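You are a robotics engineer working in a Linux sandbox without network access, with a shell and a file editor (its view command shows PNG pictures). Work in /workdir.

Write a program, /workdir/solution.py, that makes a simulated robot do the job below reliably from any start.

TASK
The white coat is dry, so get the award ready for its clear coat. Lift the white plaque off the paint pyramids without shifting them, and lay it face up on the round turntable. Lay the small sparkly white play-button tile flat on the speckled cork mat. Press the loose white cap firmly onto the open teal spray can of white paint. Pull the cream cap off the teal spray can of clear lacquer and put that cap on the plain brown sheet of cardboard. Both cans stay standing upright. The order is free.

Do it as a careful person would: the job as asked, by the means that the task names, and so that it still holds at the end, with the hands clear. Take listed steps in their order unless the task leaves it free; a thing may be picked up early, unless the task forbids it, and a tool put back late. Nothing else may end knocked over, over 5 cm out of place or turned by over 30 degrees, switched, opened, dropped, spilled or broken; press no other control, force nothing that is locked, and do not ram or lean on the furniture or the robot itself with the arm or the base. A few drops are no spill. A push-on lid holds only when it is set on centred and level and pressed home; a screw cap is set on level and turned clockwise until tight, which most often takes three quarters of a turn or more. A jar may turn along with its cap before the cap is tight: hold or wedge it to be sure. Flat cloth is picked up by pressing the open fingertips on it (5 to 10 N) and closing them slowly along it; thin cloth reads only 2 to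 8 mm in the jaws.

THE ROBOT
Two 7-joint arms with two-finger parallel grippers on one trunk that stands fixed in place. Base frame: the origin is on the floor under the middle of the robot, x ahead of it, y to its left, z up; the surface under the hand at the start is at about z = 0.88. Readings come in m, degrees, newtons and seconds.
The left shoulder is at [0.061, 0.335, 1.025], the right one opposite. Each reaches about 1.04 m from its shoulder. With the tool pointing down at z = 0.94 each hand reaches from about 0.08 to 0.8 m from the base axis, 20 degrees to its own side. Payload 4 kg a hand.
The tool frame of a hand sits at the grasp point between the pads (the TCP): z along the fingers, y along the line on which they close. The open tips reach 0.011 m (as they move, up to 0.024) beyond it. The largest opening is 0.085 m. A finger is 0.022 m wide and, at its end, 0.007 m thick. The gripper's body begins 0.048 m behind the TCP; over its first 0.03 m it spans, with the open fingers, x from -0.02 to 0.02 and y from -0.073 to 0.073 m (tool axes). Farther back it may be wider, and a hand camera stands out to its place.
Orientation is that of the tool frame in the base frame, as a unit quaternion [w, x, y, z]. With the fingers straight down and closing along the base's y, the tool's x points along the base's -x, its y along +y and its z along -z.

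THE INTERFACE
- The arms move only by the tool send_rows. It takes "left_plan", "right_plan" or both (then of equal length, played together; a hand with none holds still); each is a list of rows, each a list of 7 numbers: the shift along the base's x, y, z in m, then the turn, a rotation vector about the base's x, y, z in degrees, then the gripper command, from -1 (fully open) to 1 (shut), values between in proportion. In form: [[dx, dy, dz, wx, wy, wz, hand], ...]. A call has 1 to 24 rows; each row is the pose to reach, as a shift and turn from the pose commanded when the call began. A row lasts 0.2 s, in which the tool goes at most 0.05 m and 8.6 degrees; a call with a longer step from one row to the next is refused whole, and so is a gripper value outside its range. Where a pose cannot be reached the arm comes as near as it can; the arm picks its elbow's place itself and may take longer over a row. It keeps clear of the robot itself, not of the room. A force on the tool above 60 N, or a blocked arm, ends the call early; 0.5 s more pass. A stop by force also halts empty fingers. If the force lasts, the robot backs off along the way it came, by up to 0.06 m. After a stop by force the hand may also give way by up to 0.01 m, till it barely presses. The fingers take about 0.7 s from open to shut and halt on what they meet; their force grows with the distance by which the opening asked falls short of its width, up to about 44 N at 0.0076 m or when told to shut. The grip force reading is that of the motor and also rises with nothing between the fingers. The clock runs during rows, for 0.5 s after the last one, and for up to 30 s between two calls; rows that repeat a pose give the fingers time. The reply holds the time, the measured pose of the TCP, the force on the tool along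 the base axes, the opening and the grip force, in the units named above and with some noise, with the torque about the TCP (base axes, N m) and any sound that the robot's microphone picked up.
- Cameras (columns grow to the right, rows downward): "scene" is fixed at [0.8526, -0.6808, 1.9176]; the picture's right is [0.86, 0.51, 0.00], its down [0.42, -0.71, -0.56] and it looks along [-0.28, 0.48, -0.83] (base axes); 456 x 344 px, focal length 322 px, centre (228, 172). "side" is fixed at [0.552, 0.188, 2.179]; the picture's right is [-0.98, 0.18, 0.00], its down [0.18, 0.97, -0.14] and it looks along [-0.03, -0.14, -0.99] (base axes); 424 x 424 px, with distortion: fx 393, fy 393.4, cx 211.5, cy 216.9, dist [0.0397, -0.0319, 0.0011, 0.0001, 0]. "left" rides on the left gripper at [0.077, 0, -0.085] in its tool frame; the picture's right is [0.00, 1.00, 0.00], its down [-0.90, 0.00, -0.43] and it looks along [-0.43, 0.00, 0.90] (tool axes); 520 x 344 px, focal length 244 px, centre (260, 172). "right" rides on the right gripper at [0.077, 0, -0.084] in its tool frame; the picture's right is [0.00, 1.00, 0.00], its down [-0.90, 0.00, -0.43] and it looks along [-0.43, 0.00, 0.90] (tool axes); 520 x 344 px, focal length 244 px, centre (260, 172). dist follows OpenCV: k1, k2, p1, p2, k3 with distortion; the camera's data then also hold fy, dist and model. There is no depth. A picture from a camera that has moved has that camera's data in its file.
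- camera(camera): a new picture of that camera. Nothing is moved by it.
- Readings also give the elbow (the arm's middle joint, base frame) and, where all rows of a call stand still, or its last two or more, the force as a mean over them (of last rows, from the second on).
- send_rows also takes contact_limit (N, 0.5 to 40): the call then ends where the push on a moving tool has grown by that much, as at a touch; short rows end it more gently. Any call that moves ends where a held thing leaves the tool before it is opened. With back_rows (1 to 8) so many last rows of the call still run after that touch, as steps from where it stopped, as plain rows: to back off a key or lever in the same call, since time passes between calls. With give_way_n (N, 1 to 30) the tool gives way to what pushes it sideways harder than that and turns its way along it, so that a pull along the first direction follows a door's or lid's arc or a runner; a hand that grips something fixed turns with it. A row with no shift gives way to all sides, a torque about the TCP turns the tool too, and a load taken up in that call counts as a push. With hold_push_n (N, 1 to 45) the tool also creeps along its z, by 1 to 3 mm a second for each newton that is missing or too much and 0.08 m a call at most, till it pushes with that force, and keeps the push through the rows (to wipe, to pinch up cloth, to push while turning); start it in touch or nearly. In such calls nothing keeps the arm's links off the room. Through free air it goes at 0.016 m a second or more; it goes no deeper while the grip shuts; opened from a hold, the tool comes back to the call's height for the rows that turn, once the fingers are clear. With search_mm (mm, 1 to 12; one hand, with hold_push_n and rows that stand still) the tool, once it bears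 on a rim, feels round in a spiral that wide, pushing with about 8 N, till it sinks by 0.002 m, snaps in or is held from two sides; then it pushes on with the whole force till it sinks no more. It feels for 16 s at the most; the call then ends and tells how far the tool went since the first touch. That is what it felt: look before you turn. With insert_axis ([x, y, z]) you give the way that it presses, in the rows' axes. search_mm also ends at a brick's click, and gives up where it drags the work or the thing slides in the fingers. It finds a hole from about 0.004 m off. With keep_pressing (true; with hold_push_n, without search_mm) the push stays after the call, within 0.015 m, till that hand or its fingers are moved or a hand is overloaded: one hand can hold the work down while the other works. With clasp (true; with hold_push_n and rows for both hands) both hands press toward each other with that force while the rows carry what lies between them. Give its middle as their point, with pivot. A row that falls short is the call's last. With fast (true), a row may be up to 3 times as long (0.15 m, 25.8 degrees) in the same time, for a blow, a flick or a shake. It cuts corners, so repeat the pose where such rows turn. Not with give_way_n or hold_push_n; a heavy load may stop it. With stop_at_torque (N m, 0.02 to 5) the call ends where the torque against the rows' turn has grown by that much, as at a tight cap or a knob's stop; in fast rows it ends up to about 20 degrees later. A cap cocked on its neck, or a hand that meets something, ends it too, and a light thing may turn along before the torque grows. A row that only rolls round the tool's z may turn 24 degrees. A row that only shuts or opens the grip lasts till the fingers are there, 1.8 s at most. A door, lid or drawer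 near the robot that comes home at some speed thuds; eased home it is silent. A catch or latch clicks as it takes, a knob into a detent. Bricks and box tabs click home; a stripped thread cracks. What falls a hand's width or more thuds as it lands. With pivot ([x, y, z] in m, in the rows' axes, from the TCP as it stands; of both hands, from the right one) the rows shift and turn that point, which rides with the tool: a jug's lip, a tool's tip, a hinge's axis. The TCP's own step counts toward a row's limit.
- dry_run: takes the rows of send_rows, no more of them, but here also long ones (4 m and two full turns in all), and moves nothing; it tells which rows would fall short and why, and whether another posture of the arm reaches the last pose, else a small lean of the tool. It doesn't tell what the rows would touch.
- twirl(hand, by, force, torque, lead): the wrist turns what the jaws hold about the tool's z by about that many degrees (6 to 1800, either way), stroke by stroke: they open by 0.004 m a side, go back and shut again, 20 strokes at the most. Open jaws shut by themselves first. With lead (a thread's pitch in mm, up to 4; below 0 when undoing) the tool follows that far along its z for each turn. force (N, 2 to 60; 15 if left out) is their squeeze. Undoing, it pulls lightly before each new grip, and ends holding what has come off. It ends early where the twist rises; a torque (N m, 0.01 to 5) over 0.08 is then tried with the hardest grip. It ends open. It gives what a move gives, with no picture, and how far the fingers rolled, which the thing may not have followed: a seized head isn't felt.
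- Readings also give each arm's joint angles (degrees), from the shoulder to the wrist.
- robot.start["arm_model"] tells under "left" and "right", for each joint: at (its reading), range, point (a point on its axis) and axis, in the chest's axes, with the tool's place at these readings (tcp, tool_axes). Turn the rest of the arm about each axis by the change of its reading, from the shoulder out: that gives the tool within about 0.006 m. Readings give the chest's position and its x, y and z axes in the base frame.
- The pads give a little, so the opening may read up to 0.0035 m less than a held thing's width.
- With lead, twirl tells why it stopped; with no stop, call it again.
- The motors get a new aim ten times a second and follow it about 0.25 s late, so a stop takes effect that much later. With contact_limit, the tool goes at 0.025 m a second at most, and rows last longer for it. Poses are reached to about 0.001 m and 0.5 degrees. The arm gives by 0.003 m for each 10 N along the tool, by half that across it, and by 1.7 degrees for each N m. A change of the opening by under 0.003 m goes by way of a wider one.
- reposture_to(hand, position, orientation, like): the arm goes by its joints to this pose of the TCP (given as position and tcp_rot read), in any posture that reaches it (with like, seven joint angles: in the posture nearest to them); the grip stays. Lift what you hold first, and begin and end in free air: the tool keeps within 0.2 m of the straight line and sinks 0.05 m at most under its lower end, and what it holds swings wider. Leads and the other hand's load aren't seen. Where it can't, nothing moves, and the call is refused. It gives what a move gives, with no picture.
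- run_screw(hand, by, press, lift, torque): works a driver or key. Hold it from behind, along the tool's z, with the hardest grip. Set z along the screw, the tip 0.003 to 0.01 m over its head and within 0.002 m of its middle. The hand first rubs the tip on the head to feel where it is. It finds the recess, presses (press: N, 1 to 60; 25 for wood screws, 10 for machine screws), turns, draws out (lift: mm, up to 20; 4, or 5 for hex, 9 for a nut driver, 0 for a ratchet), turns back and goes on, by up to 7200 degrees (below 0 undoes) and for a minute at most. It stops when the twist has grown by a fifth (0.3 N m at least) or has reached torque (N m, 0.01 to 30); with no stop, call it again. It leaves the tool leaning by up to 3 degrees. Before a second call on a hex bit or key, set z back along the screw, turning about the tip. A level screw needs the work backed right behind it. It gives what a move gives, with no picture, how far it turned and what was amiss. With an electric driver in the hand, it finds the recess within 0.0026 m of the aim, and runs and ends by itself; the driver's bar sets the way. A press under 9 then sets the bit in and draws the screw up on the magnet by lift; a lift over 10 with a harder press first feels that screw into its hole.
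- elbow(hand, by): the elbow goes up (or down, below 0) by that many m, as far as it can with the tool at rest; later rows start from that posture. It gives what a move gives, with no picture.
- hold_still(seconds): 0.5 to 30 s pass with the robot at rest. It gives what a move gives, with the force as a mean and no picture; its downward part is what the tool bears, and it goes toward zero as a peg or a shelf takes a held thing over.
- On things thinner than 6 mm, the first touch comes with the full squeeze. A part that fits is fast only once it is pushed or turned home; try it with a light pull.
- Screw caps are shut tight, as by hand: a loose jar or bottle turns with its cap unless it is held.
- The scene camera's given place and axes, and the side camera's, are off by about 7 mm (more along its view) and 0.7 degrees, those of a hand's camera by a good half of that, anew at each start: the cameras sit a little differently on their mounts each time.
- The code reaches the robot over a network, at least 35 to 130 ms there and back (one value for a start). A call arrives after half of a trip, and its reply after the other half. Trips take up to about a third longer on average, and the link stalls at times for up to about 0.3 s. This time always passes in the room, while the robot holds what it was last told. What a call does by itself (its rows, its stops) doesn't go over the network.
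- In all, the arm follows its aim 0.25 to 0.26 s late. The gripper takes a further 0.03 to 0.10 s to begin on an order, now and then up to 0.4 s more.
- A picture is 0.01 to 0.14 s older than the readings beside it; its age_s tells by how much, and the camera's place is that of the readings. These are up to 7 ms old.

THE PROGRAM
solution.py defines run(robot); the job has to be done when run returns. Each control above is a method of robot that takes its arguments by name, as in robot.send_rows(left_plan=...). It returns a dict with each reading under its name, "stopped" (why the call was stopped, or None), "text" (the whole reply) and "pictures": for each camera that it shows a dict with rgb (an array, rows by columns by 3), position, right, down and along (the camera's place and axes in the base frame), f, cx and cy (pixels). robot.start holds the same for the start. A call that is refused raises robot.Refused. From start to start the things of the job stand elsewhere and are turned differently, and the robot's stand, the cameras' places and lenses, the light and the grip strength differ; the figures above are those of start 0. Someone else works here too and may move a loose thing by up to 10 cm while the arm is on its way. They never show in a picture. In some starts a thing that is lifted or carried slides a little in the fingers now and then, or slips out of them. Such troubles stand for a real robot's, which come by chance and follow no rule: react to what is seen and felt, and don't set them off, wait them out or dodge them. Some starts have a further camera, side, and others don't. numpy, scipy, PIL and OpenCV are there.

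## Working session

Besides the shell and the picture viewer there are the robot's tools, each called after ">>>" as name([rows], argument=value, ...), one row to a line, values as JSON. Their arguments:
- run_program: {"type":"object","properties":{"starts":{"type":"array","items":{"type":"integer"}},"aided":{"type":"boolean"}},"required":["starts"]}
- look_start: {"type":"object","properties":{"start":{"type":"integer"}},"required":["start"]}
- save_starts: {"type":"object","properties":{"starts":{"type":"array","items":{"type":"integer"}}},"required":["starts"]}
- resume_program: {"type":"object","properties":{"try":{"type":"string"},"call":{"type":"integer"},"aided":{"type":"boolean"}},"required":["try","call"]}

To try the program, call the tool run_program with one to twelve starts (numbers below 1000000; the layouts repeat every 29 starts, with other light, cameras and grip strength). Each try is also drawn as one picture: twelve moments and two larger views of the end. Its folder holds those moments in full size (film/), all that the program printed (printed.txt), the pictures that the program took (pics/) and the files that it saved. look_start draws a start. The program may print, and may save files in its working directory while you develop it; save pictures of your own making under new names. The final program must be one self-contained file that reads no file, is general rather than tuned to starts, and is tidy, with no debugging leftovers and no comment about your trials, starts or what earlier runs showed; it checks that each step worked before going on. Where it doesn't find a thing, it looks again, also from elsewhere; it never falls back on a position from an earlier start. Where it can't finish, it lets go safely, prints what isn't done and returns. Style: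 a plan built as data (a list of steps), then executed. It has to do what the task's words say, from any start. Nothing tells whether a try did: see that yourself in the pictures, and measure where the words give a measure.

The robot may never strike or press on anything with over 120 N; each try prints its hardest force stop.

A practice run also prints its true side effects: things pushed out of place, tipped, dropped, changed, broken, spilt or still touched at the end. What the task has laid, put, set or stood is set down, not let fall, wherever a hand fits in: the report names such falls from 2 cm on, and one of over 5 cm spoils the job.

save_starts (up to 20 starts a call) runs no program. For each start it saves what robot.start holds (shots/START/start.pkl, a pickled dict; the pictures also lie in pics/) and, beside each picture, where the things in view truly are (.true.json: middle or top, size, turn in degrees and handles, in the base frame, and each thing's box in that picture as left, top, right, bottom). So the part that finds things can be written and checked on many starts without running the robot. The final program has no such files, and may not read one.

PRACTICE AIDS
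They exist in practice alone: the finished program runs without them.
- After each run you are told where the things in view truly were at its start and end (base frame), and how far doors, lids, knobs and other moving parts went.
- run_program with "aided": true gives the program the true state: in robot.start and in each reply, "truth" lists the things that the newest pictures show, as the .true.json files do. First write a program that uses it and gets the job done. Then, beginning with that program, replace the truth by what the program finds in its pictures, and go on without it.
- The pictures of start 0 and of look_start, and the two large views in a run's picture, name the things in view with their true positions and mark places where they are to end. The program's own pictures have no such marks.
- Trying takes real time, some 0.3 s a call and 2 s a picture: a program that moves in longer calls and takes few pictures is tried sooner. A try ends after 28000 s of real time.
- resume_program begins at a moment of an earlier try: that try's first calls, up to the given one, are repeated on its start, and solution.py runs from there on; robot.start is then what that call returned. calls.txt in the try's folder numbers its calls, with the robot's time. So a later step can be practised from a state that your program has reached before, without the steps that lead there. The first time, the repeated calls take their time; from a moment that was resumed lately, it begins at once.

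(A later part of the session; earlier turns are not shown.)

```bash
cd /workdir/dev; cat p0_head.py p1_arm.py
```

```text
"""Get the award ready for its clear coat.

The hand cameras find the things by their known shapes.  PLAN, at the end of
the file, lists the steps; each is carried out, checked and, if need be, tried
again.  Lengths are in metres, angles in degrees and forces in newtons.
"""
from collections import Counter
from contextlib import suppress
from copy import copy
from dataclasses import dataclass, field, replace
from functools import cached_property, partial
from itertools import product

import cv2
import numpy as np
from scipy.ndimage import maximum_filter, minimum_filter1d
from scipy.spatial import ConvexHull
from scipy.spatial.transform import Rotation

TABLE = 0.88
UP = np.array([0.0, 0.0, 1.0])
OPEN = 0.085
SIDEWAYS = 55.0
WORK_AREA = (0.15, -0.9), (0.95, 0.8)


class Trouble(Exception):
    """A step has gone wrong; the text tells how.  `weight` is how many tries it uses up."""
    weight = 1.0


class Slip(Trouble):
    """A held thing has slid or fallen, which is no reason to give up soon."""
    weight = 0.3


def turn(vector):
    """The rotation matrix of a rotation vector in degrees."""
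    return Rotation.from_rotvec(vector, degrees=True).as_matrix()


def turn_vector(matrix):
    return Rotation.from_matrix(matrix).as_rotvec(degrees=True)


def wrap(angle, period=360.0):
    return (angle + period / 2) % period - period / 2


def bearing(vector):
    return float(np.degrees(np.arctan2(vector[1], vector[0])))


def level(angle):
    """The level unit vector with that bearing."""
    return np.array([np.cos(np.radians(angle)), np.sin(np.radians(angle)), 0.0])


def length(vector):
    return float(np.linalg.norm(vector))


# ------------------------------------------------------------------ the arms

@dataclass(frozen=True)
class Pose:
    """A tool pose whose fingers close along a level line.

    The hand camera lies on the side of `heading`, and the fingers lean from
    straight down toward that side by `tilt`.
    """
    at: np.ndarray
    heading: float
    tilt: float

    @cached_property
    def rot(self):
        return turn(UP * self.heading) @ turn([0, -self.tilt, 0]) @ np.diag([1.0, -1.0, -1.0])

    def shifted(self, by):
        return replace(self, at=self.at + by)

    def raised(self, by):
        return self.shifted(UP * by)

    def at_height(self, z):
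        return self.raised(z - self.at[2])

    def backed(self, by):
        return self.shifted(-by * self.rot[:, 2])

    def toward(self, other, share):
        return Pose(self.at + share * (other.at - self.at),
                    self.heading + share * (other.heading - self.heading),
                    self.tilt + share * (other.tilt - self.tilt))


def steps_along(poses, shift, angle):
    """The poses after the first, filled in so that no step is longer than asked."""
    steps = []
    for a, b in zip(poses, poses[1:]):
        turned = np.hypot(b.heading - a.heading, b.tilt - a.tilt)
        count = int(np.ceil(max(length(b.at - a.at) / shift, turned / angle) - 1e-6))
        steps += [a.toward(b, k / count) for k in range(1, count + 1)]
    return steps or [poses[-1]]


def tip_reach(opening):
    """How far the fingertips, which swing on links, stand out beyond the TCP."""
    link = 0.0572
    return 0.0243 - link + np.sqrt(link ** 2 - (opening / 2 - 0.005) ** 2)


@dataclass
class Load:
    """A held thing, with its foot and axes in the tool frame and the opening that holds it."""
    thing: "Thing"
    foot: np.ndarray
    rot: np.ndarray
    width: float
    first_foot: np.ndarray

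    @property
    def loose(self):
        return length(self.foot - self.first_foot) > 0.016

    def carried_to(self, at, rot):
        return replace(self.thing, foot=at + rot @ self.foot, rot=rot @ self.rot)

    def resting_on(self, point, heading, lean=0.0):
        """The tool pose that rests it on a point, leaning by `lean` from upright."""
        upright = np.degrees(np.arctan2(self.rot[0, 2], -self.rot[2, 2]))
        pose = Pose(np.zeros(3), heading, float(wrap(upright + lean)))
        thing = self.carried_to(pose.at, pose.rot)
        return pose.shifted(point - (*thing.middle[:2], thing.bottom))


class Link:
    """The robot, with its newest readings."""

    def __init__(self, robot):
        self.robot = robot
        self.readings = robot.start

    def call(self, control, **arguments):
        try:
            reply = getattr(self.robot, control)(**arguments)
        except self.robot.Refused as refusal:
            raise Trouble(f"{control} was refused: {refusal}") from refusal
        if "left_position" in reply:
            self.readings = reply
        return reply


class Arm:
    UPPER, FORE, HAND = 0.4208, 0.3143, 0.3095

    def __init__(self, link, name):
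        self.link, self.name = link, name
        self.side = 1 if name == "left" else -1
        self.shoulder = np.array([0.061, 0.335 * self.side, 1.025])
        self.asked_opening = OPEN
        self.partner, self.load = None, None
        self.pose = self.measured_pose(near=self.outward(self.position))

    def reading(self, key):
        return np.array(self.link.readings[f"{self.name}_{key}"])

    @property
    def position(self):
        return self.reading("position")

    @property
    def rot(self):
        return Rotation.from_quat(np.roll(self.reading("tcp_rot"), -1)).as_matrix()

    @property
    def opening(self):
        return float(self.reading("opening"))

    @property
    def wound_up(self):
        """Whether the shoulder has wandered far round, or the wrist has flipped over."""
        joints = self.reading("joint angles")
        return abs(joints[0]) > 100 or (joints[5] < 0 and self.pose.tilt < SIDEWAYS)

    @property
    def sag(self):
        """How far the elbow lies below its highest place."""
        return float(self.wrist_and_elbow(self.pose)[1][2] - self.reading("elbow")[2])

    def measured_pose(self, near):
        rot = self.rot
        heading = near + wrap(bearing(rot[:, 1]) + 90 - near)
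        tilt = np.degrees(np.arctan2(rot[:, 2] @ level(heading), -rot[2, 2]))
        return Pose(self.position, heading, float(tilt))

    def outward(self, point):
        """The bearing of a point from the shoulder."""
        return bearing(point - self.shoulder)

    def nearest_heading(self, heading, point):
        """That heading, less the whole turns that the wrist would not make at a point."""
        return self.outward(point) + wrap(heading - self.outward(point))

    def headings(self, point, spread=120, step=15):
        return [self.outward(point) + off for off in range(-spread, spread + 1, step)]

    def hold(self, thing):
        """Note that the fingers hold the thing, where it is now."""
        foot = self.rot.T @ (thing.foot - self.position)
        first_foot = self.load.first_foot if self.holds(thing) else foot
        self.load = Load(thing, foot, self.rot.T @ thing.rot, self.opening, first_foot)

    def holds(self, thing):
        return self.load is not None and self.load.thing is thing

    def follow_load(self):
        if self.load:
            self.load.thing.place_like(self.load.carried_to(self.position, self.rot))

    def lost_load(self):
        return self.load is not None and abs(self.opening - self.load.width) > 0.008

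    # What the arm can reach, and the room that it takes.

    def wrist_and_elbow(self, pose):
        wrist = pose.at - self.HAND * pose.rot[:, 2]
        span = length(wrist - self.shoulder)
        along = (wrist - self.shoulder) / span
        above = UP - along[2] * along
        base = (self.UPPER ** 2 - self.FORE ** 2 + span ** 2) / (2 * span)
        rise = np.sqrt(max(self.UPPER ** 2 - base ** 2, 0.0))
        return wrist, self.shoulder + base * along + rise * above / max(length(above), 1e-6)

    def slack(self, pose):
        """How far inside its reach the arm is at a pose; below 0 outside."""
        wrist, elbow = self.wrist_and_elbow(pose)
        offset = wrist - self.shoulder
        bend = np.degrees(np.arccos(np.clip((wrist - elbow) @ pose.rot[:, 2] / self.FORE, -1, 1)))
        return min(0.726 - length(offset), length(offset) - 0.265,
                   length(offset[:2]) - 0.08, offset[0] + 0.02, (116 - bend) / 200)

    def drawn_in(self, pose):
        """The pose, moved toward the shoulder as far as is needed to reach it."""
        inward = -level(self.outward(pose.at))
        for distance in np.arange(0, 0.3, 0.01):
            if self.slack(pose.shifted(distance * inward)) > 0.005:
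                return pose.shifted(distance * inward)
        return pose

    def balls(self, pose, opening=OPEN):
        """Balls (x, y, z, radius) that cover the hand and the forearm."""
        hand = [(0, 0, -depth, 0.047) for depth in (0.115, 0.15, 0.19, 0.23, 0.27, 0.31)]
        hand.append((0.077, 0, -0.09, 0.03))
        for side in (-1, 1):
            finger = side * (opening / 2 + 0.005)
            hand += [(0, finger, tip_reach(opening) - 0.011, 0.011), (0, finger, -0.015, 0.013),
                     (0, finger, -0.035, 0.018), (0, side * 0.052, -0.062, 0.023),
                     (0, side * 0.018, -0.07, 0.023), (0.055, side * 0.025, -0.16, 0.025)]
        hand = np.array(hand)
        hand[:, :3] = pose.at + hand[:, :3] @ pose.rot.T
        wrist, elbow = self.wrist_and_elbow(pose)
        forearm = [(*(wrist + share * (elbow - wrist)), 0.053) for share in np.linspace(0.2, 1, 5)]
        return np.vstack([hand, forearm])

    def balls_now(self):
        """Balls that cover the whole arm as it stands."""
        wrist, elbow = self.wrist_and_elbow(self.pose)[0], self.reading("elbow")
        links = [(*(end + share * (elbow - end)), 0.055)
                 for end in (wrist, self.shoulder) for share in np.linspace(0.15, 1, 6)]
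        return np.vstack([self.balls(self.pose, self.opening), links])

    def hulls(self):
        """Sets of points whose convex hulls cover the gripper as it stands."""
        tip, pad = tip_reach(self.opening), self.opening / 2
        cuts = [(0.011, pad, pad + 0.007, tip), (0.011, pad, pad + 0.0135, tip - 0.024),
                (0.013, pad, pad + 0.017, tip - 0.034),
                (0.017, pad - 0.003, pad + 0.031, tip - 0.045),
                (0.02, 0.006 + pad / 4, 0.066 + pad / 4, -0.06)]
        hulls = [list(product((-0.023, 0.023), (-0.03, 0.03), (-0.0535, -0.07)))]
        for side in (-1, 1):
            faces = [list(product((-x, x), (side * y, side * y_out), (z,)))
                     for x, y, y_out, z in cuts]
            hulls += [near + far for near, far in zip(faces, faces[1:])]
        return [self.position + np.array(hull) @ self.rot.T for hull in hulls]

    # Motion.

    def rows(self, poses):
        start, hand = self.pose, 1 - 2 * self.asked_opening / OPEN
        return [[*map(float, pose.at - start.at), *map(float, turn_vector(pose.rot @ start.rot.T)),
                 float(hand)] for pose in poses]

    def can_follow(self, poses):
        steps = steps_along([self.pose, *poses], 0.2, 30)
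        reply = self.link.call("dry_run", **{f"{self.name}_plan": self.rows(steps[:24])})
        return f"{self.name} hand would fall short" not in reply

    def send(self, steps, **options):
        reply = self.link.call("send_rows", **{f"{self.name}_plan": self.rows(steps)}, **options)
        self.pose = steps[-1]
        if reply["stopped"]:
            self.pose = self.measured_pose(near=self.pose.heading)
        self.follow_load()
        if self.lost_load():
            raise Slip(f"the {self.load.thing.name} has slipped from the fingers")
        if "blocked" in str(reply["stopped"]):
            raise Trouble(f"the {self.name} arm is blocked")
        return reply

    def go(self, *poses, step=0.048, angle=8.0):
        """Move through free air."""
        steps = steps_along([self.pose, *poses], step, angle)
        for first in range(0, len(steps), 20):
            reply = self.send(steps[first:first + 20])
            if reply["stopped"]:
                raise Trouble(f"the {self.name} hand was stopped: {reply['stopped']}")
            if length(self.position - self.pose.at) > 0.012:
                self.pose = self.measured_pose(near=self.pose.heading)
                raise Trouble(f"the {self.name} hand did not get where it was sent")

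    def follow(self, way):
        """Go along a route.  A can, which rides just over the table, is watched for a touch."""
        thing = self.load and self.load.thing
        if not isinstance(thing, Can):
            self.go(*way, step=0.03 if thing else 0.048, angle=6.0 if thing else 8.0)
        elif any(self.feel(pose, 4.0, step=0.005)[0] for pose in way):
            thing.foot = thing.foot - UP * min(thing.bottom - TABLE, 0.025)
            self.hold(thing)
            raise Slip(f"the {thing.name} has slid down onto the table")

    def raise_elbow(self):
        """Bring the elbow back up if it has swung aside and down."""
        for _ in range(3):
            sag = self.sag
            if sag > 0.012:
                self.link.call("elbow", hand=self.name, by=min(sag + 0.02, 0.3))
            if self.sag > sag - 0.01:
                break

    def reposture(self, pose):
        """Go by the joints to a pose, and take an easy posture there."""
        joints = [-45, 0, 0, 82, 0, 86, 0]
        self.link.call("reposture_to", hand=self.name, position=pose.at.tolist(), like=joints,
                       orientation=np.roll(Rotation.from_matrix(pose.rot).as_quat(), 1).tolist())
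        self.pose = self.measured_pose(near=pose.heading)

    def trim(self, goal):
        """Go to a near pose, and take out what the reading shows to be left over."""
        self.go(goal, step=0.015)
        if length(self.position - goal.at) > 0.0012:
            self.pose = replace(self.pose, at=self.position)
            self.go(goal)

    def feel(self, goal, force, step=0.004):
        """Creep toward a pose till the push grows by `force`; gives (touched, sounds)."""
        steps, sounds = steps_along([self.pose, goal], step, 1.0), ""
        for first in range(0, len(steps), 24):
            reply = self.send(steps[first:first + 24], contact_limit=force)
            sounds += str(reply.get("heard", ""))
            if reply["stopped"]:
                return True, sounds
        return False, sounds

    def set_opening(self, opening):
        self.asked_opening = opening
        self.send([self.pose] * 2)

    def grip(self, width):
        """Shut the fingers by stages, unless they ride up on something; gives whether they hold."""
        for opening in (min(width + 0.004, self.opening), width - 0.011):
            self.set_opening(opening)
            if self.reading("force") @ self.rot[:, 2] < -5.5:
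                return False
        if abs(self.opening - width) > 0.005:
            return False
        self.set_opening(0.0)
        return True

    def draw(self, by):
        """Slide the fingertips along a level way, pressing lightly on what is under them."""
        self.send(steps_along([self.pose, self.pose.shifted(by)], 0.005, 1.0), hold_push_n=3.0)
        self.pose = replace(self.pose, at=self.position)

    def push(self):
        """The upward force on the tool at rest."""
        self.link.call("hold_still", seconds=0.6)
        return float(self.reading("force")[2])
```

```bash
cd /workdir/dev; sed -n 1,420p p4_job.py
```

```text
# ------------------------------------------------------------- finding a way

class Mover:
    """Takes the hands about without touching anything."""
    CRUISE = TABLE + 0.255

    def __init__(self, eyes):
        self.eyes, self.fixtures = eyes, []

    def obstacles(self):
        return [thing for thing in self.eyes.things.values() if thing.found] + self.fixtures

    def clearance(self, arm, pose, apart_from=(), opening=OPEN):
        """The least gap between the arm at a pose, with its load, and all else."""
        balls = arm.balls(pose, opening)
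        if arm.load:
            rim = arm.load.carried_to(pose.at, pose.rot).rim_points()
            balls = np.vstack([balls, np.pad(rim, ((0, 0), (0, 1)))])
            apart_from = (*apart_from, arm.load.thing)
        gaps = [np.min(thing.distance(balls[:, :3]) - balls[:, 3]) for thing in self.obstacles()
                if thing not in apart_from and thing.top > TABLE + 0.012]
        others = arm.partner.balls_now()
        apart = np.linalg.norm(balls[:, None, :3] - others[None, :, :3], axis=2)
        return float(min([*gaps, np.min(apart - balls[:, None, 3] - others[None, :, 3]) + 0.01]))

    def strain(self, arm, poses, apart_from=(), opening=OPEN):
        """A cost for working at these poses: low in easy reach and with room around."""
        slack = min(arm.slack(pose) for pose in poses)
        if slack < 0:
            return np.inf
        gap = min(self.clearance(arm, pose, apart_from, opening) for pose in poses)
        if gap < 0.004:
            return np.inf
        askew = max(abs(pose.heading - arm.outward(pose.at)) for pose in poses)
        return 25 * max(0.04 - slack, 0) + 60 * max(0.035 - gap, 0) + (askew / 110) ** 2

    def routes(self, arm, goal):
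        """Ways to a pose: over all that stands and, with a load, also low ones."""
        start = arm.pose
        if length((goal.at - start.at)[:2]) < 0.04 and abs(goal.heading - start.heading) < 15:
            yield [goal]
        across = np.cross(UP, level(bearing(goal.at - start.at)))
        low, high = sorted((start.at[2], goal.at[2]))
        heights = [max(high, self.CRUISE) + more for more in (0, 0.04, 0.08)]
        outs, shapes = [start, start.backed(0.1)], [(0.0, 0.0)]
        if arm.load:
            rises = product((low, high), (0.005, 0.025, 0.055, 0.09))
            heights += sorted({round(z + rise, 2) for z, rise in rises if z + rise < heights[0]})
            outs[1] = start.shifted(-0.12 * level(start.heading))
            shapes += [(0.1, 0.0), (0.16, 0.0), (0.0, 0.2)]
        elif start.tilt < -10:
            outs.insert(0, replace(start.raised(0.05), tilt=0.0))
        bends = (0, 0.06, -0.06, 0.12, -0.12, 0.18, -0.18, 0.24, -0.24)
        for z, bend, out, (stretch, span) in product(heights, bends, outs, shapes):
            first, last = (out.toward(goal, share).shifted(bend * across).at_height(z)
                           for share in (0.5 - span, 0.5 + span))
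            way = [*self.leg(out, first, stretch), first, last, *self.leg(goal, last, stretch)[::-1]]
            yield [out, *map(arm.drawn_in, way), goal]

    @staticmethod
    def leg(end, middle, stretch):
        """From a route's end, after a gently rising stretch, to the height of its middle."""
        share = min(stretch / max(length((middle.at - end.at)[:2]), 1e-6), 1.0)
        heights = (end.at[2] + 0.1 * stretch, middle.at[2]) if stretch else (middle.at[2],)
        return [end.toward(middle, share).at_height(z) for z in heights]

    @staticmethod
    def hazard(poses):
        """A cost for carrying a thing along a way, which grows with its length and its height."""
        points = np.array([pose.at for pose in poses])
        heights = (points[1:, 2] + points[:-1, 2]) / 2 - TABLE
        return np.linalg.norm(np.diff(points, axis=0), axis=1) @ heights

    def route(self, arm, goal, then=()):
        """A clear way to a pose from which the arm can go on through `then`, or None."""
        opening, slack = arm.opening, min(arm.slack(arm.pose), 0.0) - 0.006
        ends = [(pose.at, self.clearance(arm, pose, opening=opening)) for pose in (arm.pose, goal)]

        def clear(pose):
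            needed = min([0.03] + [gap - 0.003 + 0.1 * length(pose.at - at) for at, gap in ends])
            return arm.slack(pose) > slack and self.clearance(arm, pose, opening=opening) > needed

        ways, asked = self.routes(arm, goal), 0
        if arm.load:
            brink = min(self.eyes.table_edge + 0.09, arm.pose.at[0], goal.at[0]) - 0.01
            ways = sorted((way for way in ways if all(pose.at[0] > brink for pose in way)),
                          key=lambda way: self.hazard([arm.pose, *way]))
        for way in ways:
            if all(map(clear, way)) and all(map(clear, steps_along([arm.pose, *way], 0.025, 10))):
                if arm.can_follow([*way, *then]):
                    return way
                asked += 1
                if asked == 3:
                    break
        return None

    def travel(self, arm, options, may_unwind=True):
        """Go to the first pose of the cheapest option (cost, poses, tag) that has a way."""
        options = sorted((option for option in options if np.isfinite(option[0])),
                         key=lambda option: option[0])
        for _, poses, tag in options[:4] + options[4:60:4]:
            way = self.route(arm, poses[0], poses[1:])
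            if way:
                arm.follow(way)
                arm.raise_elbow()
                return tag
        if options and may_unwind and not arm.load:
            self.unwind(arm)
            return self.travel(arm, options, may_unwind=False)
        raise Trouble(f"the {arm.name} hand finds no way to where it is needed")

    def lower_sideways(self, arm, pose):
        """Bring a hand down in short steps; gives whether its elbow could be kept clear."""
        for step in steps_along([arm.pose, pose], 0.025, 4.0):
            arm.go(step)
            arm.raise_elbow()
            room = min(thing.distance(arm.reading("elbow")) for thing in self.obstacles())
            if arm.sag > 0.025 and room < 0.14:
                return False
        return True

    @staticmethod
    def rest(arm):
        return Pose(np.array([0.3, 0.6 * arm.side, TABLE + 0.33]), 45.0 * arm.side, 15.0)

    def unwind(self, arm):
        """Raise an empty hand above everything, and give its arm an easy posture."""
        with suppress(Trouble):
            high = arm.drawn_in(replace(arm.pose.at_height(TABLE + 0.35), tilt=25.0))
            arm.go(arm.pose.raised(0.04), high, step=0.02)
        if arm.position[2] > TABLE + 0.3:
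            arm.reposture(self.rest(arm))

    def park(self, arm, may_unwind=True):
        """Take the hand up to its own side, clear of the work."""
        if length(arm.pose.at - self.rest(arm).at) > 0.01:
            self.travel(arm, [(0, [self.rest(arm)], None)], may_unwind)
        if arm.wound_up and not arm.load:
            with suppress(Trouble):
                arm.reposture(self.rest(arm))

    def make_room(self, arm):
        """Park the other hand.  If this one bars its way, this one goes first."""
        try:
            self.park(arm.partner, may_unwind=False)
        except Trouble:
            if not arm.load:
                self.park(arm)
            self.park(arm.partner)

    def overlook(self, arm, point, distance, tilt=25.0, aside=0.0):
        """Go to where the hand camera has a good view of a point."""
        options = []
        for off, lean in product((0, 25, -25, 50, -50), (0, 15, -15, 30)):
            pose = Pose(point, arm.outward(point) + aside + off, tilt + lean).backed(distance)
            pose = pose.shifted(-0.06 * pose.rot[:, 0]) if arm.load else pose
            cost = self.strain(arm, [pose]) + abs(off) / 30 + abs(lean) / 20
            options.append((cost, [pose], None))
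        self.travel(arm, options)


# ----------------------------------------------------------- handling things

@dataclass
class Grasp:
    """A way to take a thing: `place` gives the tool pose for the thing as it lies."""
    place: callable
    width: float
    cost: float
    opening: float = OPEN


class Handler:
    """Finds things, takes them, carries them and sets them down."""
    HOVER = 0.10
    SURVEYS = (((0.42, 0.25, 0.32, -95, 8), (0.42, 0.2, 0.37, -10, 22),
                (0.52, 0.24, 0.37, -5, 42), (0.47, 0.46, 0.37, 30, 25)),
               ((0.36, 0.42, 0.36, -30, 20), (0.5, 0.22, 0.35, -35, 35),
                (0.55, 0.4, 0.36, 10, 35), (0.36, 0.55, 0.36, 55, 20)))

    def __init__(self, robot):
        self.link = Link(robot)
        self.arms = {name: Arm(self.link, name) for name in ("left", "right")}
        for arm, partner in zip(self.arms.values(), reversed(self.arms.values())):
            arm.partner = partner
        self.things = the_things()
        self.eyes = Eyes(self.link, self.arms, self.things)
        self.mover = Mover(self.eyes)
        self.pyramids = None

    # Looking.

    def tour(self, stations, arms):
        """Views of the whole table from stations (x, y, height, heading, tilt) of the left hand."""
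        views = []
        for (x, y, z, heading, tilt), arm in product(stations, arms):
            pose = Pose(np.array([x, y * arm.side, TABLE + z]), heading * arm.side, tilt)
            if arm.load:
                continue
            if arm.pose.at[2] > TABLE + 0.28:
                arm.go(pose)
            else:
                self.mover.travel(arm, [(0, [pose], None)])
            views.append(self.eyes.view(arm))
        return views

    def survey(self):
        wanted = [thing for thing in self.things.values() if thing.name != "cream cap"]
        views = [self.eyes.view(arm, self.link.robot.start["pictures"][arm.name])
                 for arm in self.arms.values()]
        for stations in self.SURVEYS:
            views += self.tour(stations, self.arms.values())
            self.eyes.survey(views, wanted)
            if all(thing.found for thing in wanted):
                break
        self.mover.fixtures = red_bag(views)
        self.note_pyramids()

    def note_pyramids(self):
        plaque = self.things["plaque"]
        if self.pyramids is None and plaque.found:
            self.pyramids = Thing("pyramids", (0.08, 0.065), 0.02, PYRAMID_HEIGHT,
                                  foot=plaque.foot - UP * PYRAMID_HEIGHT, rot=plaque.rot)
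            self.mover.fixtures.append(self.pyramids)

    def look(self, arm, thing):
        """Look at a thing from where the hand is; gives how far it lies from where it was."""
        before = thing.point(*thing.half)
        if self.eyes.look(arm, thing):
            return length(thing.point(*thing.half) - before)
        thing.found = False
        self.find(arm, thing)
        return np.inf

    def find(self, arm, thing):
        """Search for a thing whose place isn't known: near where it was, then everywhere."""
        if thing.found:
            return
        spot, views = thing.middle * (1, 1, 0) + UP * TABLE, []
        for tilt, aside in ((15, -40), (40, 0), (15, 40)):
            with suppress(Trouble):
                self.mover.overlook(arm, spot, 0.3, tilt, aside)
                views.append(self.eyes.view(arm))
        if views and self.eyes.search(thing, Chart.around(spot, 0.25, views)):
            return
        for stations in self.SURVEYS:
            views += self.tour(stations, self.arms.values())
            if self.eyes.search(thing, Chart(views, *WORK_AREA)):
                return
        raise Trouble(f"the {thing.name} is not to be found")

    # Taking.

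    def choose(self, arm, thing, grasps, apart_from, failed):
        """Go to where the best of the grasps begins, shunning poses that have failed."""
        options = []
        for grasp in grasps:
            pose = grasp.place()
            poses = [pose.backed(self.HOVER), pose]
            if pose.tilt > SIDEWAYS:
                poses.insert(0, arm.drawn_in(replace(poses[0].at_height(Mover.CRUISE), tilt=50.0)))
            cost = grasp.cost + self.mover.strain(arm, poses, (thing, *apart_from), grasp.opening)
            cost += sum(2 for other in failed
                        if length(other.at - pose.at) < 0.01
                        and abs(other.heading - pose.heading) < 20)
            options.append((cost, poses, grasp))
        grasp = self.mover.travel(arm, options)
        arm.asked_opening = grasp.opening
        return grasp

    def close_in(self, arm, thing, grasp):
        """Bring the hand before a thing, looking at each stage; gives whether all went well."""
        if grasp.place().tilt > SIDEWAYS and not (
                self.look(arm, thing) < 0.02
                and self.mover.lower_sideways(arm, grasp.place().backed(self.HOVER))):
            return False
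        if self.look(arm, thing) > 0.02:
            return False
        arm.go(grasp.place().backed(0.06))
        return self.look(arm, thing) < 0.008

    def approach(self, arm, thing, grasps, apart_from=(), failed=()):
        """Bring the hand before a thing for one of `grasps()`, and give that one."""
        self.find(arm, thing)
        failed = list(failed)
        for _ in range(5):
            if arm.wound_up:
                self.mover.park(arm)
            grasp = self.choose(arm, thing, grasps(), apart_from, failed)
            failed.append(grasp.place())
            if self.close_in(arm, thing, grasp):
                return grasp
        raise Trouble(f"the {arm.name} hand does not get close to the {thing.name}")

    def take(self, arm, thing, grasps, apart_from=()):
        failed = []
        for _ in range(3):
            grasp = self.approach(arm, thing, grasps, apart_from, failed)
            pose = grasp.place()
            arm.go(pose.backed(0.045))
            touched, _ = arm.feel(pose, 5.0, step=0.005)
            if not touched or length(arm.position - pose.at) < 0.005:
                arm.trim(arm.pose.raised(0.0005) if touched else pose)
                if arm.grip(grasp.width):
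                    arm.hold(thing)
                    return
                arm.set_opening(grasp.opening)
            failed.append(pose)
            arm.go(pose.backed(0.05), step=0.02)
            self.withdraw(arm, self.HOVER - 0.05)
        raise Trouble(f"the {arm.name} hand gets no hold of the {thing.name}")

    def probe(self, arm, thing, grasps):
        """Lower the shut fingertips toward one of `grasps()`; gives whether they touch."""
        grasp = self.approach(arm, thing, grasps)
        arm.set_opening(0.0)
        arm.go(grasp.place().raised(0.022), step=0.02)
        return arm.feel(grasp.place(), 3.0, step=0.002)[0]

    @staticmethod
    def end_probe(arm):
        arm.go(arm.pose.raised(0.06), step=0.02)
        arm.set_opening(OPEN)

    def lift(self, arm, by):
        arm.go(arm.pose.raised(by), step=0.008)
        self.eyes.look_in_hand(arm)

    # Setting down.

    def carry(self, arm, spots, above, headings, leans=(0.0,), apart_from=()):
        """Carry the load to `above` over one of the spots (cost, point); gives point and lean."""
        options = []
        for (cost, point), heading, lean in product(spots, headings, leans):
            pose = arm.load.resting_on(point, heading, lean)
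            poses = [pose.raised(above), pose, pose.backed(0.07)]
            regrasp = [replace(pose, tilt=10 + lean / 2)] if lean else []
            if -46 < pose.tilt < (72 if pose.at[2] < TABLE + 0.06 else 100):
                cost += self.mover.strain(arm, poses[:2] + regrasp, apart_from) + abs(lean) / 30
                cost += 0 if arm.slack(poses[2]) > 0 else np.inf
                options.append((cost + abs(heading - arm.pose.heading) / 70, poses, (point, lean)))
        chosen = self.mover.travel(arm, options)
        self.eyes.look_in_hand(arm)
        return chosen

    def set_down(self, arm, point, lean=0.0):
        """Lower the load till it rests at about that point, and let go."""
        pose = arm.load.resting_on(point, arm.pose.heading, lean)
        arm.go(pose.at_height(max(arm.pose.at[2], pose.at[2] + 0.008)), step=0.02, angle=4.0)
        arm.go(pose.at_height(min(arm.pose.at[2], pose.at[2] + 0.012)), step=0.02)
        touched, _ = arm.feel(pose.raised(-0.015), 5.0, step=0.002)
        thing = arm.load.thing
        if not touched:
            raise Trouble(f"the {thing.name} finds nothing to rest on")
        self.let_go(arm)
        thing.rot = turn(UP * thing.yaw) if lean == 0 else thing.rot
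        thing.foot = thing.foot + UP * (point[2] - thing.bottom)

    def let_go(self, arm):
        """Open the fingers, and draw the hand back from what it held."""
        width, arm.load = arm.load.width, None
        arm.set_opening(min(width + 0.022, OPEN))
        arm.go(arm.pose.backed(0.04), step=0.015)
        arm.asked_opening = OPEN
        self.withdraw(arm, self.HOVER - 0.04)

    @staticmethod
    def withdraw(arm, by):
        """Draw an empty hand back, or up if its fingers point toward the robot."""
        pose = arm.pose.backed(by)
        if arm.pose.tilt <= -10:
            pose = replace(arm.pose.raised(by), tilt=-10.0)
        arm.go(arm.drawn_in(pose), step=0.03)

    def room_at(self, thing, point):
        """How far the table is bare round a point, but for that thing."""
        gaps = [other.distance(point + UP * 0.001) for other in self.mover.obstacles()
                if other is not thing]
        return min([*gaps, point[0] - self.eyes.table_edge - 0.03])

    def is_free(self, thing, point):
        return self.room_at(thing, point) > length(thing.half) + thing.radius + 0.015

    def put_aside(self, arm, leans=(0.0,)):
        """Set the load down on a free spot of the table, as nearly upright as it can be."""
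        thing = arm.load.thing
        below = thing.middle * (1, 1, 0) + UP * TABLE
        points = [below + radius * level(angle) for radius in (0.0, 0.07, 0.14, 0.21)
                  for angle in range(0, 360, 45 if radius else 360)]
        spots = [(5 * length(point - below), point) for point in points
                 if self.is_free(thing, point)]
        point, lean = self.carry(arm, spots, 0.03, arm.headings(below, 120, 30), leans)
        self.set_down(arm, point, lean)
        self.look(arm, thing)

    def empty_hand(self, arm):
        """Free a hand without letting anything fall."""
        if arm.lost_load():
            thing, arm.load = arm.load.thing, None
            thing.found, thing.fallen = False, True
            with suppress(Trouble):
                self.withdraw(arm, 0.06)
            arm.set_opening(OPEN)
        elif arm.load and arm.load.thing.bottom < TABLE + 0.003:
            self.let_go(arm)
        elif arm.load:
            try:
                self.put_aside(arm)
            except Trouble:
                if arm.load and not arm.lost_load():
                    arm.feel(arm.pose.raised(TABLE - arm.load.thing.bottom - 0.01), 5.0)
                    arm.load.thing.found, arm.load.thing.fallen = False, True
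                    self.let_go(arm)
                self.empty_hand(arm)


# ------------------------------------------------------------------- the job
```

```bash
cd /workdir/dev; sed -n 420,830p p4_job.py
```

```text
@dataclass(frozen=True)
class Step:
    """One part of the job: `do` carries it out, and `holds` tells whether it is done."""
    text: str
    do: callable
    holds: callable
    hand: str
    thing: str
    target: str


class Job(Handler):
    TRIES = 6
    HOLDING_REACH, OVER_NOZZLE = 1.005, 0.06

    # Grasps.

    @staticmethod
    def plaque_grasps(arm, plaque):
        """One finger goes into the window, the other outside the bar beside it."""
        width = plaque.half[1] - WINDOW_HALF[1]
        bars = [(0.0, plaque.half[0] - width / 2, 0.0, 90)]
        bars += [(1.5, WINDOW_MIDDLE, side * (plaque.half[1] - width / 2), 0) for side in (-1, 1)]

        def place(x, y, facing, tilt):
            depth = tip_reach(width) * np.cos(np.radians(tilt)) + 0.011 * np.sin(np.radians(tilt))
            at = plaque.point(x, y, depth + 0.002)
            pose = Pose(at, arm.nearest_heading(plaque.yaw + facing, at), tilt)
            return pose.shifted(-0.012 * np.sin(np.radians(tilt)) * level(pose.heading))

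        return [Grasp(partial(place, x, y, facing + flip, tilt), width, cost + tilt / 30,
                      opening=width + 0.024)
                for (cost, x, y, facing), flip, tilt in product(bars, (0, 180), (0, 8, 16, 24))]

    def tile_grasps(self, arm, tile):
        """Across the tile, with the fingertips just off whatever it lies on."""
        width = 2 * tile.half[1]

        def place(x, flip, tilt):
            depth = tip_reach(width) * np.cos(np.radians(tilt)) + 0.011 * np.sin(np.radians(tilt))
            at = tile.point(x, 0, depth + 0.0008)
            return Pose(at, arm.nearest_heading(tile.yaw + flip, at), tilt)

        def has_room(x):
            tips = np.array([tile.point(x + along, side * out, 0.002) for along, side, out
                             in product((-0.013, 0.013), (-1, 1), (0.033, 0.052))])
            return all(other.distance(tips).min() > 0.0005 for other in self.eyes.others(tile))

        return [Grasp(partial(place, x, flip, tilt), width, 40 * abs(x) + tilt / 8)
                for x, flip, tilt in product((0, -0.025, 0.025), (0, 180), (0, 10)) if has_room(x)]

    @staticmethod
    def round_grasps(arm, thing, height, tilts):
        """Across a standing cap or can, from any side; `tilts` holds pairs of cost and tilt."""
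        def place(heading, tilt):
            return Pose(thing.middle + UP * (height - thing.height / 2), heading, tilt)

        return [Grasp(partial(place, heading, tilt), 2 * thing.radius, cost)
                for (cost, tilt), heading in product(tilts, arm.headings(thing.foot))]

    def can_grasps(self, arm, can):
        return self.round_grasps(arm, can, 0.088, [(0.0, 78.0), (0.3, 72.0), (0.3, 84.0)])

    def righting_grasps(self, arm, cap):
        """Grasps of a cap that leans or lies, from which the hand can turn it further up."""
        def cost(tilt, by):
            in_range = -44 < tilt + by < 70
            return max(abs(tilt - 10), abs(tilt + by - 10)) / 50 + (0 if in_range else 4)

        def place(flip, tilt, along):
            at = cap.middle + along * cap.rot[:, 2]
            return Pose(at, arm.nearest_heading(bearing(cap.rot[:, 2]) + flip, at), tilt)

        tilts = (-40.0, -28.0, -14.0, 0.0, 14.0, 28.0, 40.0, 50.0, 60.0)
        if cap.lean > 170:
            costed = [(min(cost(tilt, 90), cost(tilt, -90)), tilt) for tilt in tilts]
            return self.round_grasps(arm, cap, 0.028, costed)
        return [Grasp(partial(place, flip, tilt, along), 2 * cap.radius,
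                      cost(tilt, way * min(cap.lean, 90)) + 40 * abs(along))
                for flip, way in ((0, 1), (180, -1))
                for tilt, along in product(tilts, (0, 0.015, -0.015))]

    # Parts of steps.

    def stand_up(self, arm, cap):
        """Turn a fallen cap, a quarter turn at a time, till it stands."""
        for _ in range(4):
            if cap.lean < 10:
                return
            self.take(arm, cap, lambda: self.righting_grasps(arm, cap))
            self.lift(arm, 0.03)
            self.put_aside(arm, (0.0, 90.0, -90.0))
        raise Trouble(f"the {cap.name} cannot be stood up")

    def is_open_on_top(self, arm, cap):
        """Feel for the lid of a standing cap with the shut fingers."""
        tilts = [(tilt / 20, tilt) for tilt in (0.0, 12.0, 24.0)]
        touched = self.probe(arm, cap,
                             lambda: self.round_grasps(arm, cap, cap.height + 0.014, tilts))
        self.end_probe(arm)
        return not touched

    def draw_clear(self, arm, tile):
        """Draw the tile, under the fingertips, to where the fingers have room beside it."""
        def room(way):
            point = tile.foot * (1, 1, 0) + UP * TABLE + 0.07 * way
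            reach = arm.slack(Pose(point + UP * 0.02, arm.outward(point), 0.0))
            return min(self.room_at(tile, point), 0.06 + reach)

        def place(heading):
            pose = Pose(tile.foot + 0.02 * way, heading, 0.0)
            return pose.at_height(tile.bottom + 0.002 + tip_reach(0.0))

        way = max((level(angle) for angle in range(0, 360, 15)), key=room)
        touched = self.probe(arm, tile, lambda: [Grasp(partial(place, heading), 0.0, 0.0)
                                                 for heading in arm.headings(tile.foot)])
        if touched:
            arm.draw(0.07 * way)
            tile.foot = tile.foot + 0.07 * way
        self.end_probe(arm)
        self.look(arm, tile)

    def lay(self, arm, target, spread, above, headings):
        """Set the load down within `spread` of the target's middle, and see that it lies there."""
        thing = arm.load.thing
        for _ in range(4):
            offsets = product({-spread, 0, spread}, repeat=2)
            spots = [(20 * np.hypot(x, y), target.point(x, y, target.height)) for x, y in offsets]
            point, _ = self.carry(arm, spots, above, headings, apart_from=(target, self.pyramids))
            before = target.foot
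            self.look(arm, target)
            if length(target.foot - before) < 0.015 and length((thing.middle - point)[:2]) < 0.03:
                self.set_down(arm, point + target.foot - before)
                thing.fallen = False
                self.look(arm, thing)
                return
        raise Trouble(f"the {thing.name} cannot be brought to the {target.name}")

    def shift_can(self, arm, can, spots):
        """Carry a can, just clear of the table and turned as it was, to one of `spots()`."""
        def grasps():
            point = min(spots(), key=lambda spot: spot[0], default=(0, can.foot))[1]
            for grasp in self.can_grasps(arm, can):
                there = grasp.place().shifted(point - can.foot)
                poses = [there, there.backed(self.HOVER)]
                yield replace(grasp, cost=grasp.cost + self.mover.strain(arm, poses, (can,)))

        self.take(arm, can, grasps)
        if can.home is None:
            can.home = can.foot
        choice = spots()
        self.lift(arm, 0.008)
        self.set_down(arm, *self.carry(arm, choice, 0.008, [arm.pose.heading]))
        self.look(arm, can)

    def is_fast(self, arm):
        """Whether the can comes along when its cap is lifted a little."""
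        pose = arm.pose
        arm.go(pose.raised(0.005), step=0.002)
        fast = arm.push() < -2.0
        arm.go(pose.raised(0.001), step=0.002)
        return fast

    def capping_grasps(self, arm, cap, can):
        """Grasps of a cap with which the arm also reaches over the can."""
        grip = 0.036
        at = can.point(z=CAN_RIM + self.OVER_NOZZLE + grip)
        over = [Pose(at, arm.outward(can.foot), float(tilt)) for tilt in range(8, 57, 8)]
        tilts = [(pose.tilt / 40 + 25 * max(0.06 - arm.slack(pose), 0), pose.tilt)
                 for pose in over if arm.slack(pose) > 0]
        return self.round_grasps(arm, cap, grip, tilts)

    def turn_lid_up(self, arm, cap):
        """See to it that a cap which fell stands with its opening down."""
        for _ in range(3):
            self.stand_up(arm, cap)
            if not self.is_open_on_top(arm, cap):
                cap.fallen = False
                return
            cap.place_like(cap.moved(np.array([0, 0, 0, 0, 180, 0])))
        raise Trouble(f"the {cap.name} stays upside down")

    def bring_beside(self, arm, can):
        """Hold the cap just short of the can's top, where the camera shows them both."""
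        for _ in range(4):
            options = []
            for heading in arm.headings(can.foot, 90):
                seat = arm.load.resting_on(can.point(z=CAN_RIM), heading)
                over = seat.raised(self.OVER_NOZZLE)
                short = 0.05 + 0.0014 * max(seat.tilt, 0)
                poses = [over.shifted(-short * level(heading)), over, seat]
                cost = self.mover.strain(arm, poses, (can,)) + abs(heading - arm.pose.heading) / 70
                options.append((cost, poses, None))
            self.mover.travel(arm, options)
            self.eyes.look_in_hand(arm)
            if self.look(arm, can) < 0.02:
                return
        raise Trouble(f"the cap cannot be brought to the {can.name}")

    def press_home(self, arm, can):
        """Lower the held cap onto the can and press it; gives whether it holds."""
        def seat():
            return arm.load.resting_on(can.point(z=CAN_RIM), arm.pose.heading)

        arm.go(seat().raised(self.OVER_NOZZLE), step=0.015)
        for height in (0.03, 0.02):
            self.eyes.look_in_hand(arm)
            touched, _ = arm.feel(seat().raised(height), 4.0)
            if touched:
                return False
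        arm.trim(seat().raised(0.02))
        _, sounds = arm.feel(seat().raised(-0.022), 22.0, step=0.002)
        return "snap" in sounds or self.is_fast(arm)

    def leave_cap_on(self, arm, cap, can):
        self.let_go(arm)
        cap.found, cap.fallen = False, False
        can.set_capped(True)
        self.look(arm, can)

    # The steps.

    def press_cap_on(self, arm, cap, can):
        self.find(arm, can)
        if not arm.load:
            self.find(arm, cap)
            on_can = can.distance(cap.middle) < 0
            if (cap.fallen or cap.lean > 10) and not on_can:
                self.turn_lid_up(arm, cap)
            self.take(arm, cap, lambda: self.capping_grasps(arm, cap, can),
                      apart_from=(can,) if on_can else ())
            if on_can and self.is_fast(arm):
                self.leave_cap_on(arm, cap, can)
                return
            self.lift(arm, self.OVER_NOZZLE if on_can else 0.03)
        self.bring_beside(arm, can)
        if not self.press_home(arm, can):
            self.lift(arm, self.OVER_NOZZLE)
            self.put_aside(arm)
            raise Trouble(f"the {cap.name} does not snap on")
        self.leave_cap_on(arm, cap, can)

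    def lay_tile(self, arm, tile, mat):
        self.find(arm, mat)
        if not arm.load:
            self.find(arm, tile)
            try:
                self.take(arm, tile, lambda: self.tile_grasps(arm, tile))
            except Trouble:
                self.review(arm, mat)
                self.draw_clear(arm, tile)
                self.take(arm, tile, lambda: self.tile_grasps(arm, tile))
            self.lift(arm, 0.014)
        self.lay(arm, mat, 0.03, 0.012, [arm.pose.heading, *arm.headings(mat.foot, 90, 30)])

    def lay_plaque(self, arm, plaque, turntable):
        self.find(arm, turntable)
        if not arm.load:
            self.find(arm, plaque)
            self.note_pyramids()
            self.take(arm, plaque, lambda: self.plaque_grasps(arm, plaque),
                      apart_from=(turntable, self.pyramids))
            self.lift(arm, 0.022)
        self.lay(arm, turntable, 0.0, 0.03, [arm.pose.heading + off for off in range(-90, 91, 15)])

    def pull_cap_off(self, arm, cap, can):
        holder = arm.partner

        def within_reach():
            below, outward = holder.shoulder * (1, 1, 0) + UP * TABLE, holder.outward(can.foot)
            points = [below + (self.HOLDING_REACH - less) * level(outward + off)
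                      for less, off in product((0.02, 0.06), range(-12, 13, 2))]
            return [(10 * length(point - can.foot), point) for point in points
                    if self.is_free(can, point)]

        self.find(arm, can)
        if length((can.foot - holder.shoulder)[:2]) > self.HOLDING_REACH:
            self.shift_can(arm, can, within_reach)
        self.mover.park(arm)
        self.take(holder, can, lambda: self.can_grasps(holder, can))
        tilts = [(abs(tilt - 30) / 30, float(tilt)) for tilt in (14, 22, 30, 38, 46)]
        self.take(arm, can, lambda: self.round_grasps(arm, can, CAN_RIM + 0.033, tilts))
        cap.foot, cap.rot, cap.found = can.point(z=CAN_RIM), np.eye(3), True
        can.set_capped(False)
        arm.hold(cap)
        arm.go(arm.pose.raised(0.024), step=0.003)
        arm.go(arm.drawn_in(arm.pose.raised(0.045)), step=0.012)
        self.eyes.look_in_hand(arm)
        self.let_go(holder)

    def lay_cap(self, arm, cap, sheet):
        self.find(arm, sheet)
        if not arm.load:
            self.find(arm, cap)
            can = self.things[CAN_OF[cap.name]]
            if can.distance(cap.middle) < 0:
                cap.found = False
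                can.set_capped(True)
                raise Trouble(f"the {cap.name} is still on its can")
            self.stand_up(arm, cap)
            tilts = [(abs(tilt - 16) / 30, float(tilt)) for tilt in range(0, 65, 8)]
            self.take(arm, cap, lambda: self.round_grasps(arm, cap, 0.033, tilts))
            self.lift(arm, 0.03)
        self.lay(arm, sheet, 0.03, 0.03, arm.headings(sheet.foot))

    def put_back(self, arm, can, _):
        self.shift_can(arm, can, lambda: [(0, can.home)])

    # What is to hold after them.

    def is_capped(self, _, can):
        return can.capped

    def is_uncapped(self, _, can):
        return can.found and not can.capped

    def lies_on(self, thing, target):
        held = any(arm.holds(thing) for arm in self.arms.values())
        return (thing.found and target.found and not (thing.fallen or held) and thing.lean < 5
                and abs(thing.bottom - target.top) < 0.004
                and target.beside(thing.middle) < -min(thing.size, 0.09))

    def is_home(self, can, _):
        return can.found and (can.home is None or length(can.foot - can.home) < 0.02)

    # Working through the plan.

    def is_done(self, step):
        return step.holds(self, self.things[step.thing], self.things[step.target])

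    @staticmethod
    def attempt(action, *arguments):
        """Do something that may go wrong; gives how many tries that has used up."""
        try:
            action(*arguments)
        except Trouble as trouble:
            print(f"Trouble: {trouble}.")
            return trouble.weight
        return 1.0

    def carry_out(self, step, afresh):
        arm, thing = self.arms[step.hand], self.things[step.thing]
        self.empty_hand(arm.partner)
        held_well = arm.holds(thing) and not (arm.load.loose or arm.lost_load())
        if afresh or not held_well or isinstance(thing, Can):
            self.empty_hand(arm)
        self.mover.make_room(arm)
        step.do(self, arm, thing, self.things[step.target])

    def review(self, arm, thing):
        """Look once more at a thing that a step has left."""
        if thing.found:
            self.mover.make_room(arm)
            self.mover.overlook(arm, thing.middle, 0.22)
            self.look(arm, thing)

    def work(self, plan, tries):
        """Do the first step that is open and ready, till there is none."""
        while True:
            open_steps = [step for step in plan if not self.is_done(step)]
            ready = [step for k, step in enumerate(open_steps) if tries[step] < self.TRIES
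                     and not any(earlier.thing == step.thing for earlier in open_steps[:k])]
            if not ready:
                break
            tries[ready[0]] += self.attempt(self.carry_out, ready[0], tries[ready[0]] >= 2)
        for arm in self.arms.values():
            self.attempt(self.empty_hand, arm)

    def execute(self, plan):
        tries = Counter()
        self.attempt(self.survey)
        self.work(plan, tries)
        hands = {name: step.hand for step in plan for name in (step.thing, step.target)}
        for name, hand in hands.items():
            self.attempt(self.review, self.arms[hand], self.things[name])
        self.work(plan, tries)
        for arm in self.arms.values():
            self.attempt(self.mover.park, arm)
        for step in plan:
            print("Done:" if self.is_done(step) else "NOT DONE:", step.text)


PLAN = [
    Step("press the white cap onto the can of white paint",
         Job.press_cap_on, Job.is_capped, "left", "white cap", "white can"),
    Step("lay the tile on the cork mat",
         Job.lay_tile, Job.lies_on, "left", "tile", "mat"),
    Step("lay the plaque on the turntable",
         Job.lay_plaque, Job.lies_on, "right", "plaque", "turntable"),
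    Step("pull the cream cap off the can of lacquer",
         Job.pull_cap_off, Job.is_uncapped, "right", "cream cap", "lacquer can"),
    Step("put the cream cap on the cardboard",
         Job.lay_cap, Job.lies_on, "right", "cream cap", "cardboard"),
    Step("leave the can of lacquer standing in its place",
         Job.put_back, Job.is_home, "right", "lacquer can", "lacquer can"),
]


def run(robot):
    Job(robot).execute(PLAN)
```

```bash
cd /workdir/dev; cat p9_log.py; cat brief.sh; cat ed.py
```

```text
# ---- development logging
import pickle, sys, traceback, time
_LOG=[]; _TXT=open('trace.txt','w'); _TRUE={}
_NAMES={'painted plaque':'plaque','turntable plate':'turntable','opal play button':'tile','cork mat':'mat','white paint spray can':'white can','lacquer spray can':'lacquer can','cardboard scrap':'cardboard'}
_call=Link.call
def _who():
    who=[]; f=sys._getframe(2); tag=None
    while f and len(who)<6:
        if f.f_code.co_name not in('send','run','_run','<genexpr>','<lambda>','<listcomp>','view','attempt','work','execute','carry_out','_w') and f.f_code.co_filename==_logged.__code__.co_filename:
            who.append(f.f_code.co_name)
            if tag is None and f.f_code.co_name in('look','find'): tag=f.f_locals['thing'].name
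            if tag is None and f.f_code.co_name=='look_in_hand': tag=f.f_locals['arm'].load.thing.name
        f=f.f_back
    return '<'.join(who),tag
def _note(truth):
    mv=''
    for t in truth or []:
        k=_NAMES.get(t['name'])
        if t['name']=='spray can cap' and t['centre'][1]>-0.9: k='white cap' if t['centre'][1]>-0.09 else 'cream cap'
        if t['name']=='paint pyramid' or not k or 'centre' not in t: continue
        old=_TRUE.get(k); _TRUE[k]=t
        if old and length(np.subtract(old['centre'],t['centre']))>0.0025: mv+=f" [{k} {old['centre']}->{t['centre']} yaw {t.get('yaw')} tilt {t.get('tilt')}]"
    return mv
def _elbow(h):
    arm=_JOB[0].arms[h]; w,ide=arm.wrist_and_elbow(arm.measured_pose(arm.pose.heading)); el=arm.reading('elbow')
    P=np.array([end+s*(el-end) for end in(w,arm.shoulder) for s in np.linspace(0.1,1,10)])
    gap=min([t.distance(P).min() for t in _JOB[0].mover.obstacles()]+[P[:,2].min()-TABLE])-0.052
    return 'sag%.2f,gap%.3f'%(ide[2]-el[2],gap)
def _logged(self,control,**a):
    who,tag=_who()
    r=_call(self,control,**a); R=self.readings
    if control=='camera':
        p=dict(r['pictures'][a['camera']]); p['png']=cv2.imencode('.png',p.pop('rgb')[...,::-1])[1]
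        _LOG.append(dict(cam=a['camera'],pic=p,truth=r.get('truth'),read={k:v for k,v in R.items() if k not in('pictures','truth','text')},who=who,tag=tag,v2=True,
            belief={n:(t.foot,t.rot,t.found,t.fallen,getattr(t,'capped',None)) for n,t in _JOB[0].things.items()},cams={h:(c.mount.copy(),c.cast.copy()) for h,c in _JOB[0].eyes.cameras.items()}))
        print(f"#{len(_LOG)-1} camera {a['camera']} {who} {tag}{_note(r.get('truth'))}",file=_TXT)
    elif control=='dry_run':
        if 'short' in r['text']: print('   dry',who,r['text'][:200],file=_TXT)
    else:
        for h in ('left','right'):
            if f'{h}_plan' in a or a.get('hand')==h or control=='hold_still':
                n=len(a.get(f'{h}_plan',[])); ps=_JOB[0].arms[h].measured_pose(_JOB[0].arms[h].pose.heading)
                print(f"{R['time']:6.1f} {h[0].upper()} {who} n{n} p{R[h+'_position']} h{ps.heading:.0f} t{ps.tilt:.0f} F{R[h+'_force']} op{R[h+'_opening']} J{[int(j) for j in R[h+'_joint angles']]} E{_elbow(h)} {r.get('heard') or ''} {(r['stopped'] or '')[:100]}",file=_TXT)
    _TXT.flush()
    return r
Link.call=_logged
def _state(t):
    s=f"{t.name} mid {np.round(t.middle,4).tolist()} yaw {t.yaw:.0f} lean {t.lean:.1f}"
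    if t.name in _TRUE:
        e=(t.middle-_TRUE[t.name]['centre'])*1000; s+=f" err {e[0]:.1f},{e[1]:.1f},{e[2]:.1f} truetilt {_TRUE[t.name].get('tilt')}"
    return s
_adopt=Eyes.adopt
def _adopt_logged(thing,fits,needed):
    before=thing.middle; ok=_adopt(thing,fits,needed); who=sys._getframe(1).f_code.co_name
    sc=' '.join('%.2f'%s for s in (sorted([s for s,_ in fits],reverse=True)[:3] if who!='look_in_hand' else [s for s,_ in fits]))
    if ok or who!='look' or needed!=max(needed,0.4) or needed==Eyes.SURE: print(f"   = {who} {'OK' if ok else 'FAIL'} [{sc}] need {needed:.2f} moved {length(thing.middle-before)*1000:.1f} {_state(thing)}",file=_TXT)
    return ok
Eyes.adopt=staticmethod(_adopt_logged)
_print=print
def print(*a,**k):
    _print(*a,**k) if 'file' in k or not str(a[0]).startswith('Done') else None
    if 'file' not in k: _print('>>',*a,file=_TXT)
_JOB=[]; _init=Job.__init__
def _init2(self,robot): _JOB.append(self); _init(self,robot)
Job.__init__=_init2
_run=run
def run(robot):
    _note(robot.start.get('truth'))
    for c,p in robot.start['pictures'].items():
        p=dict(p); p['png']=cv2.imencode('.png',p.pop('rgb')[...,::-1])[1]
        _LOG.append(dict(cam=c,pic=p,truth=robot.start.get('truth'),read={k:v for k,v in robot.start.items() if k not in('pictures','truth','text')},who='start',tag=None))
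    try: _run(robot)
    except Exception:
        traceback.print_exc(file=_TXT); _print(traceback.format_exc()[-500:])
    finally:
        _print('cpu',time.process_time(),file=_TXT); _TXT.close(); pickle.dump(_LOG,open('log.pkl','wb'))
# brief.sh RUN FROM TO : compact trace
sed -n "$2,$3p" /workdir/runs/$1/trace.txt | grep -v "^ *[0-9.]* . \(set_opening<let_go\|go<trim\|go<take\|go<close_in\|go<set_down\)" | sed -e 's/F\[[^]]*\] //' -e 's/ need [0-9.]*//' -e 's/^\(#[0-9]*\) camera \([lr]\)[a-z]* \([a-z_]*\)[a-z_<]* /\1 \2 \3 /' -e 's/\(<[a-z_]*<[a-z_]*<[a-z_]*\)<[a-z_<]*/\1/' | cut -c1-${4:-170}
def sub(f,a,b,n=1):
    s=open('/workdir/dev/'+f).read(); assert a in s,(f,a); assert n==0 or s.count(a)==1,(f,a,s.count(a)); open('/workdir/dev/'+f,'w').write(s.replace(a,b))
def between(f,a,b,new):
    s=open('/workdir/dev/'+f).read(); i=s.index(a); j=s.index(b,i+1) if b else len(s); open('/workdir/dev/'+f,'w').write(s[:i]+new+s[j:])
```

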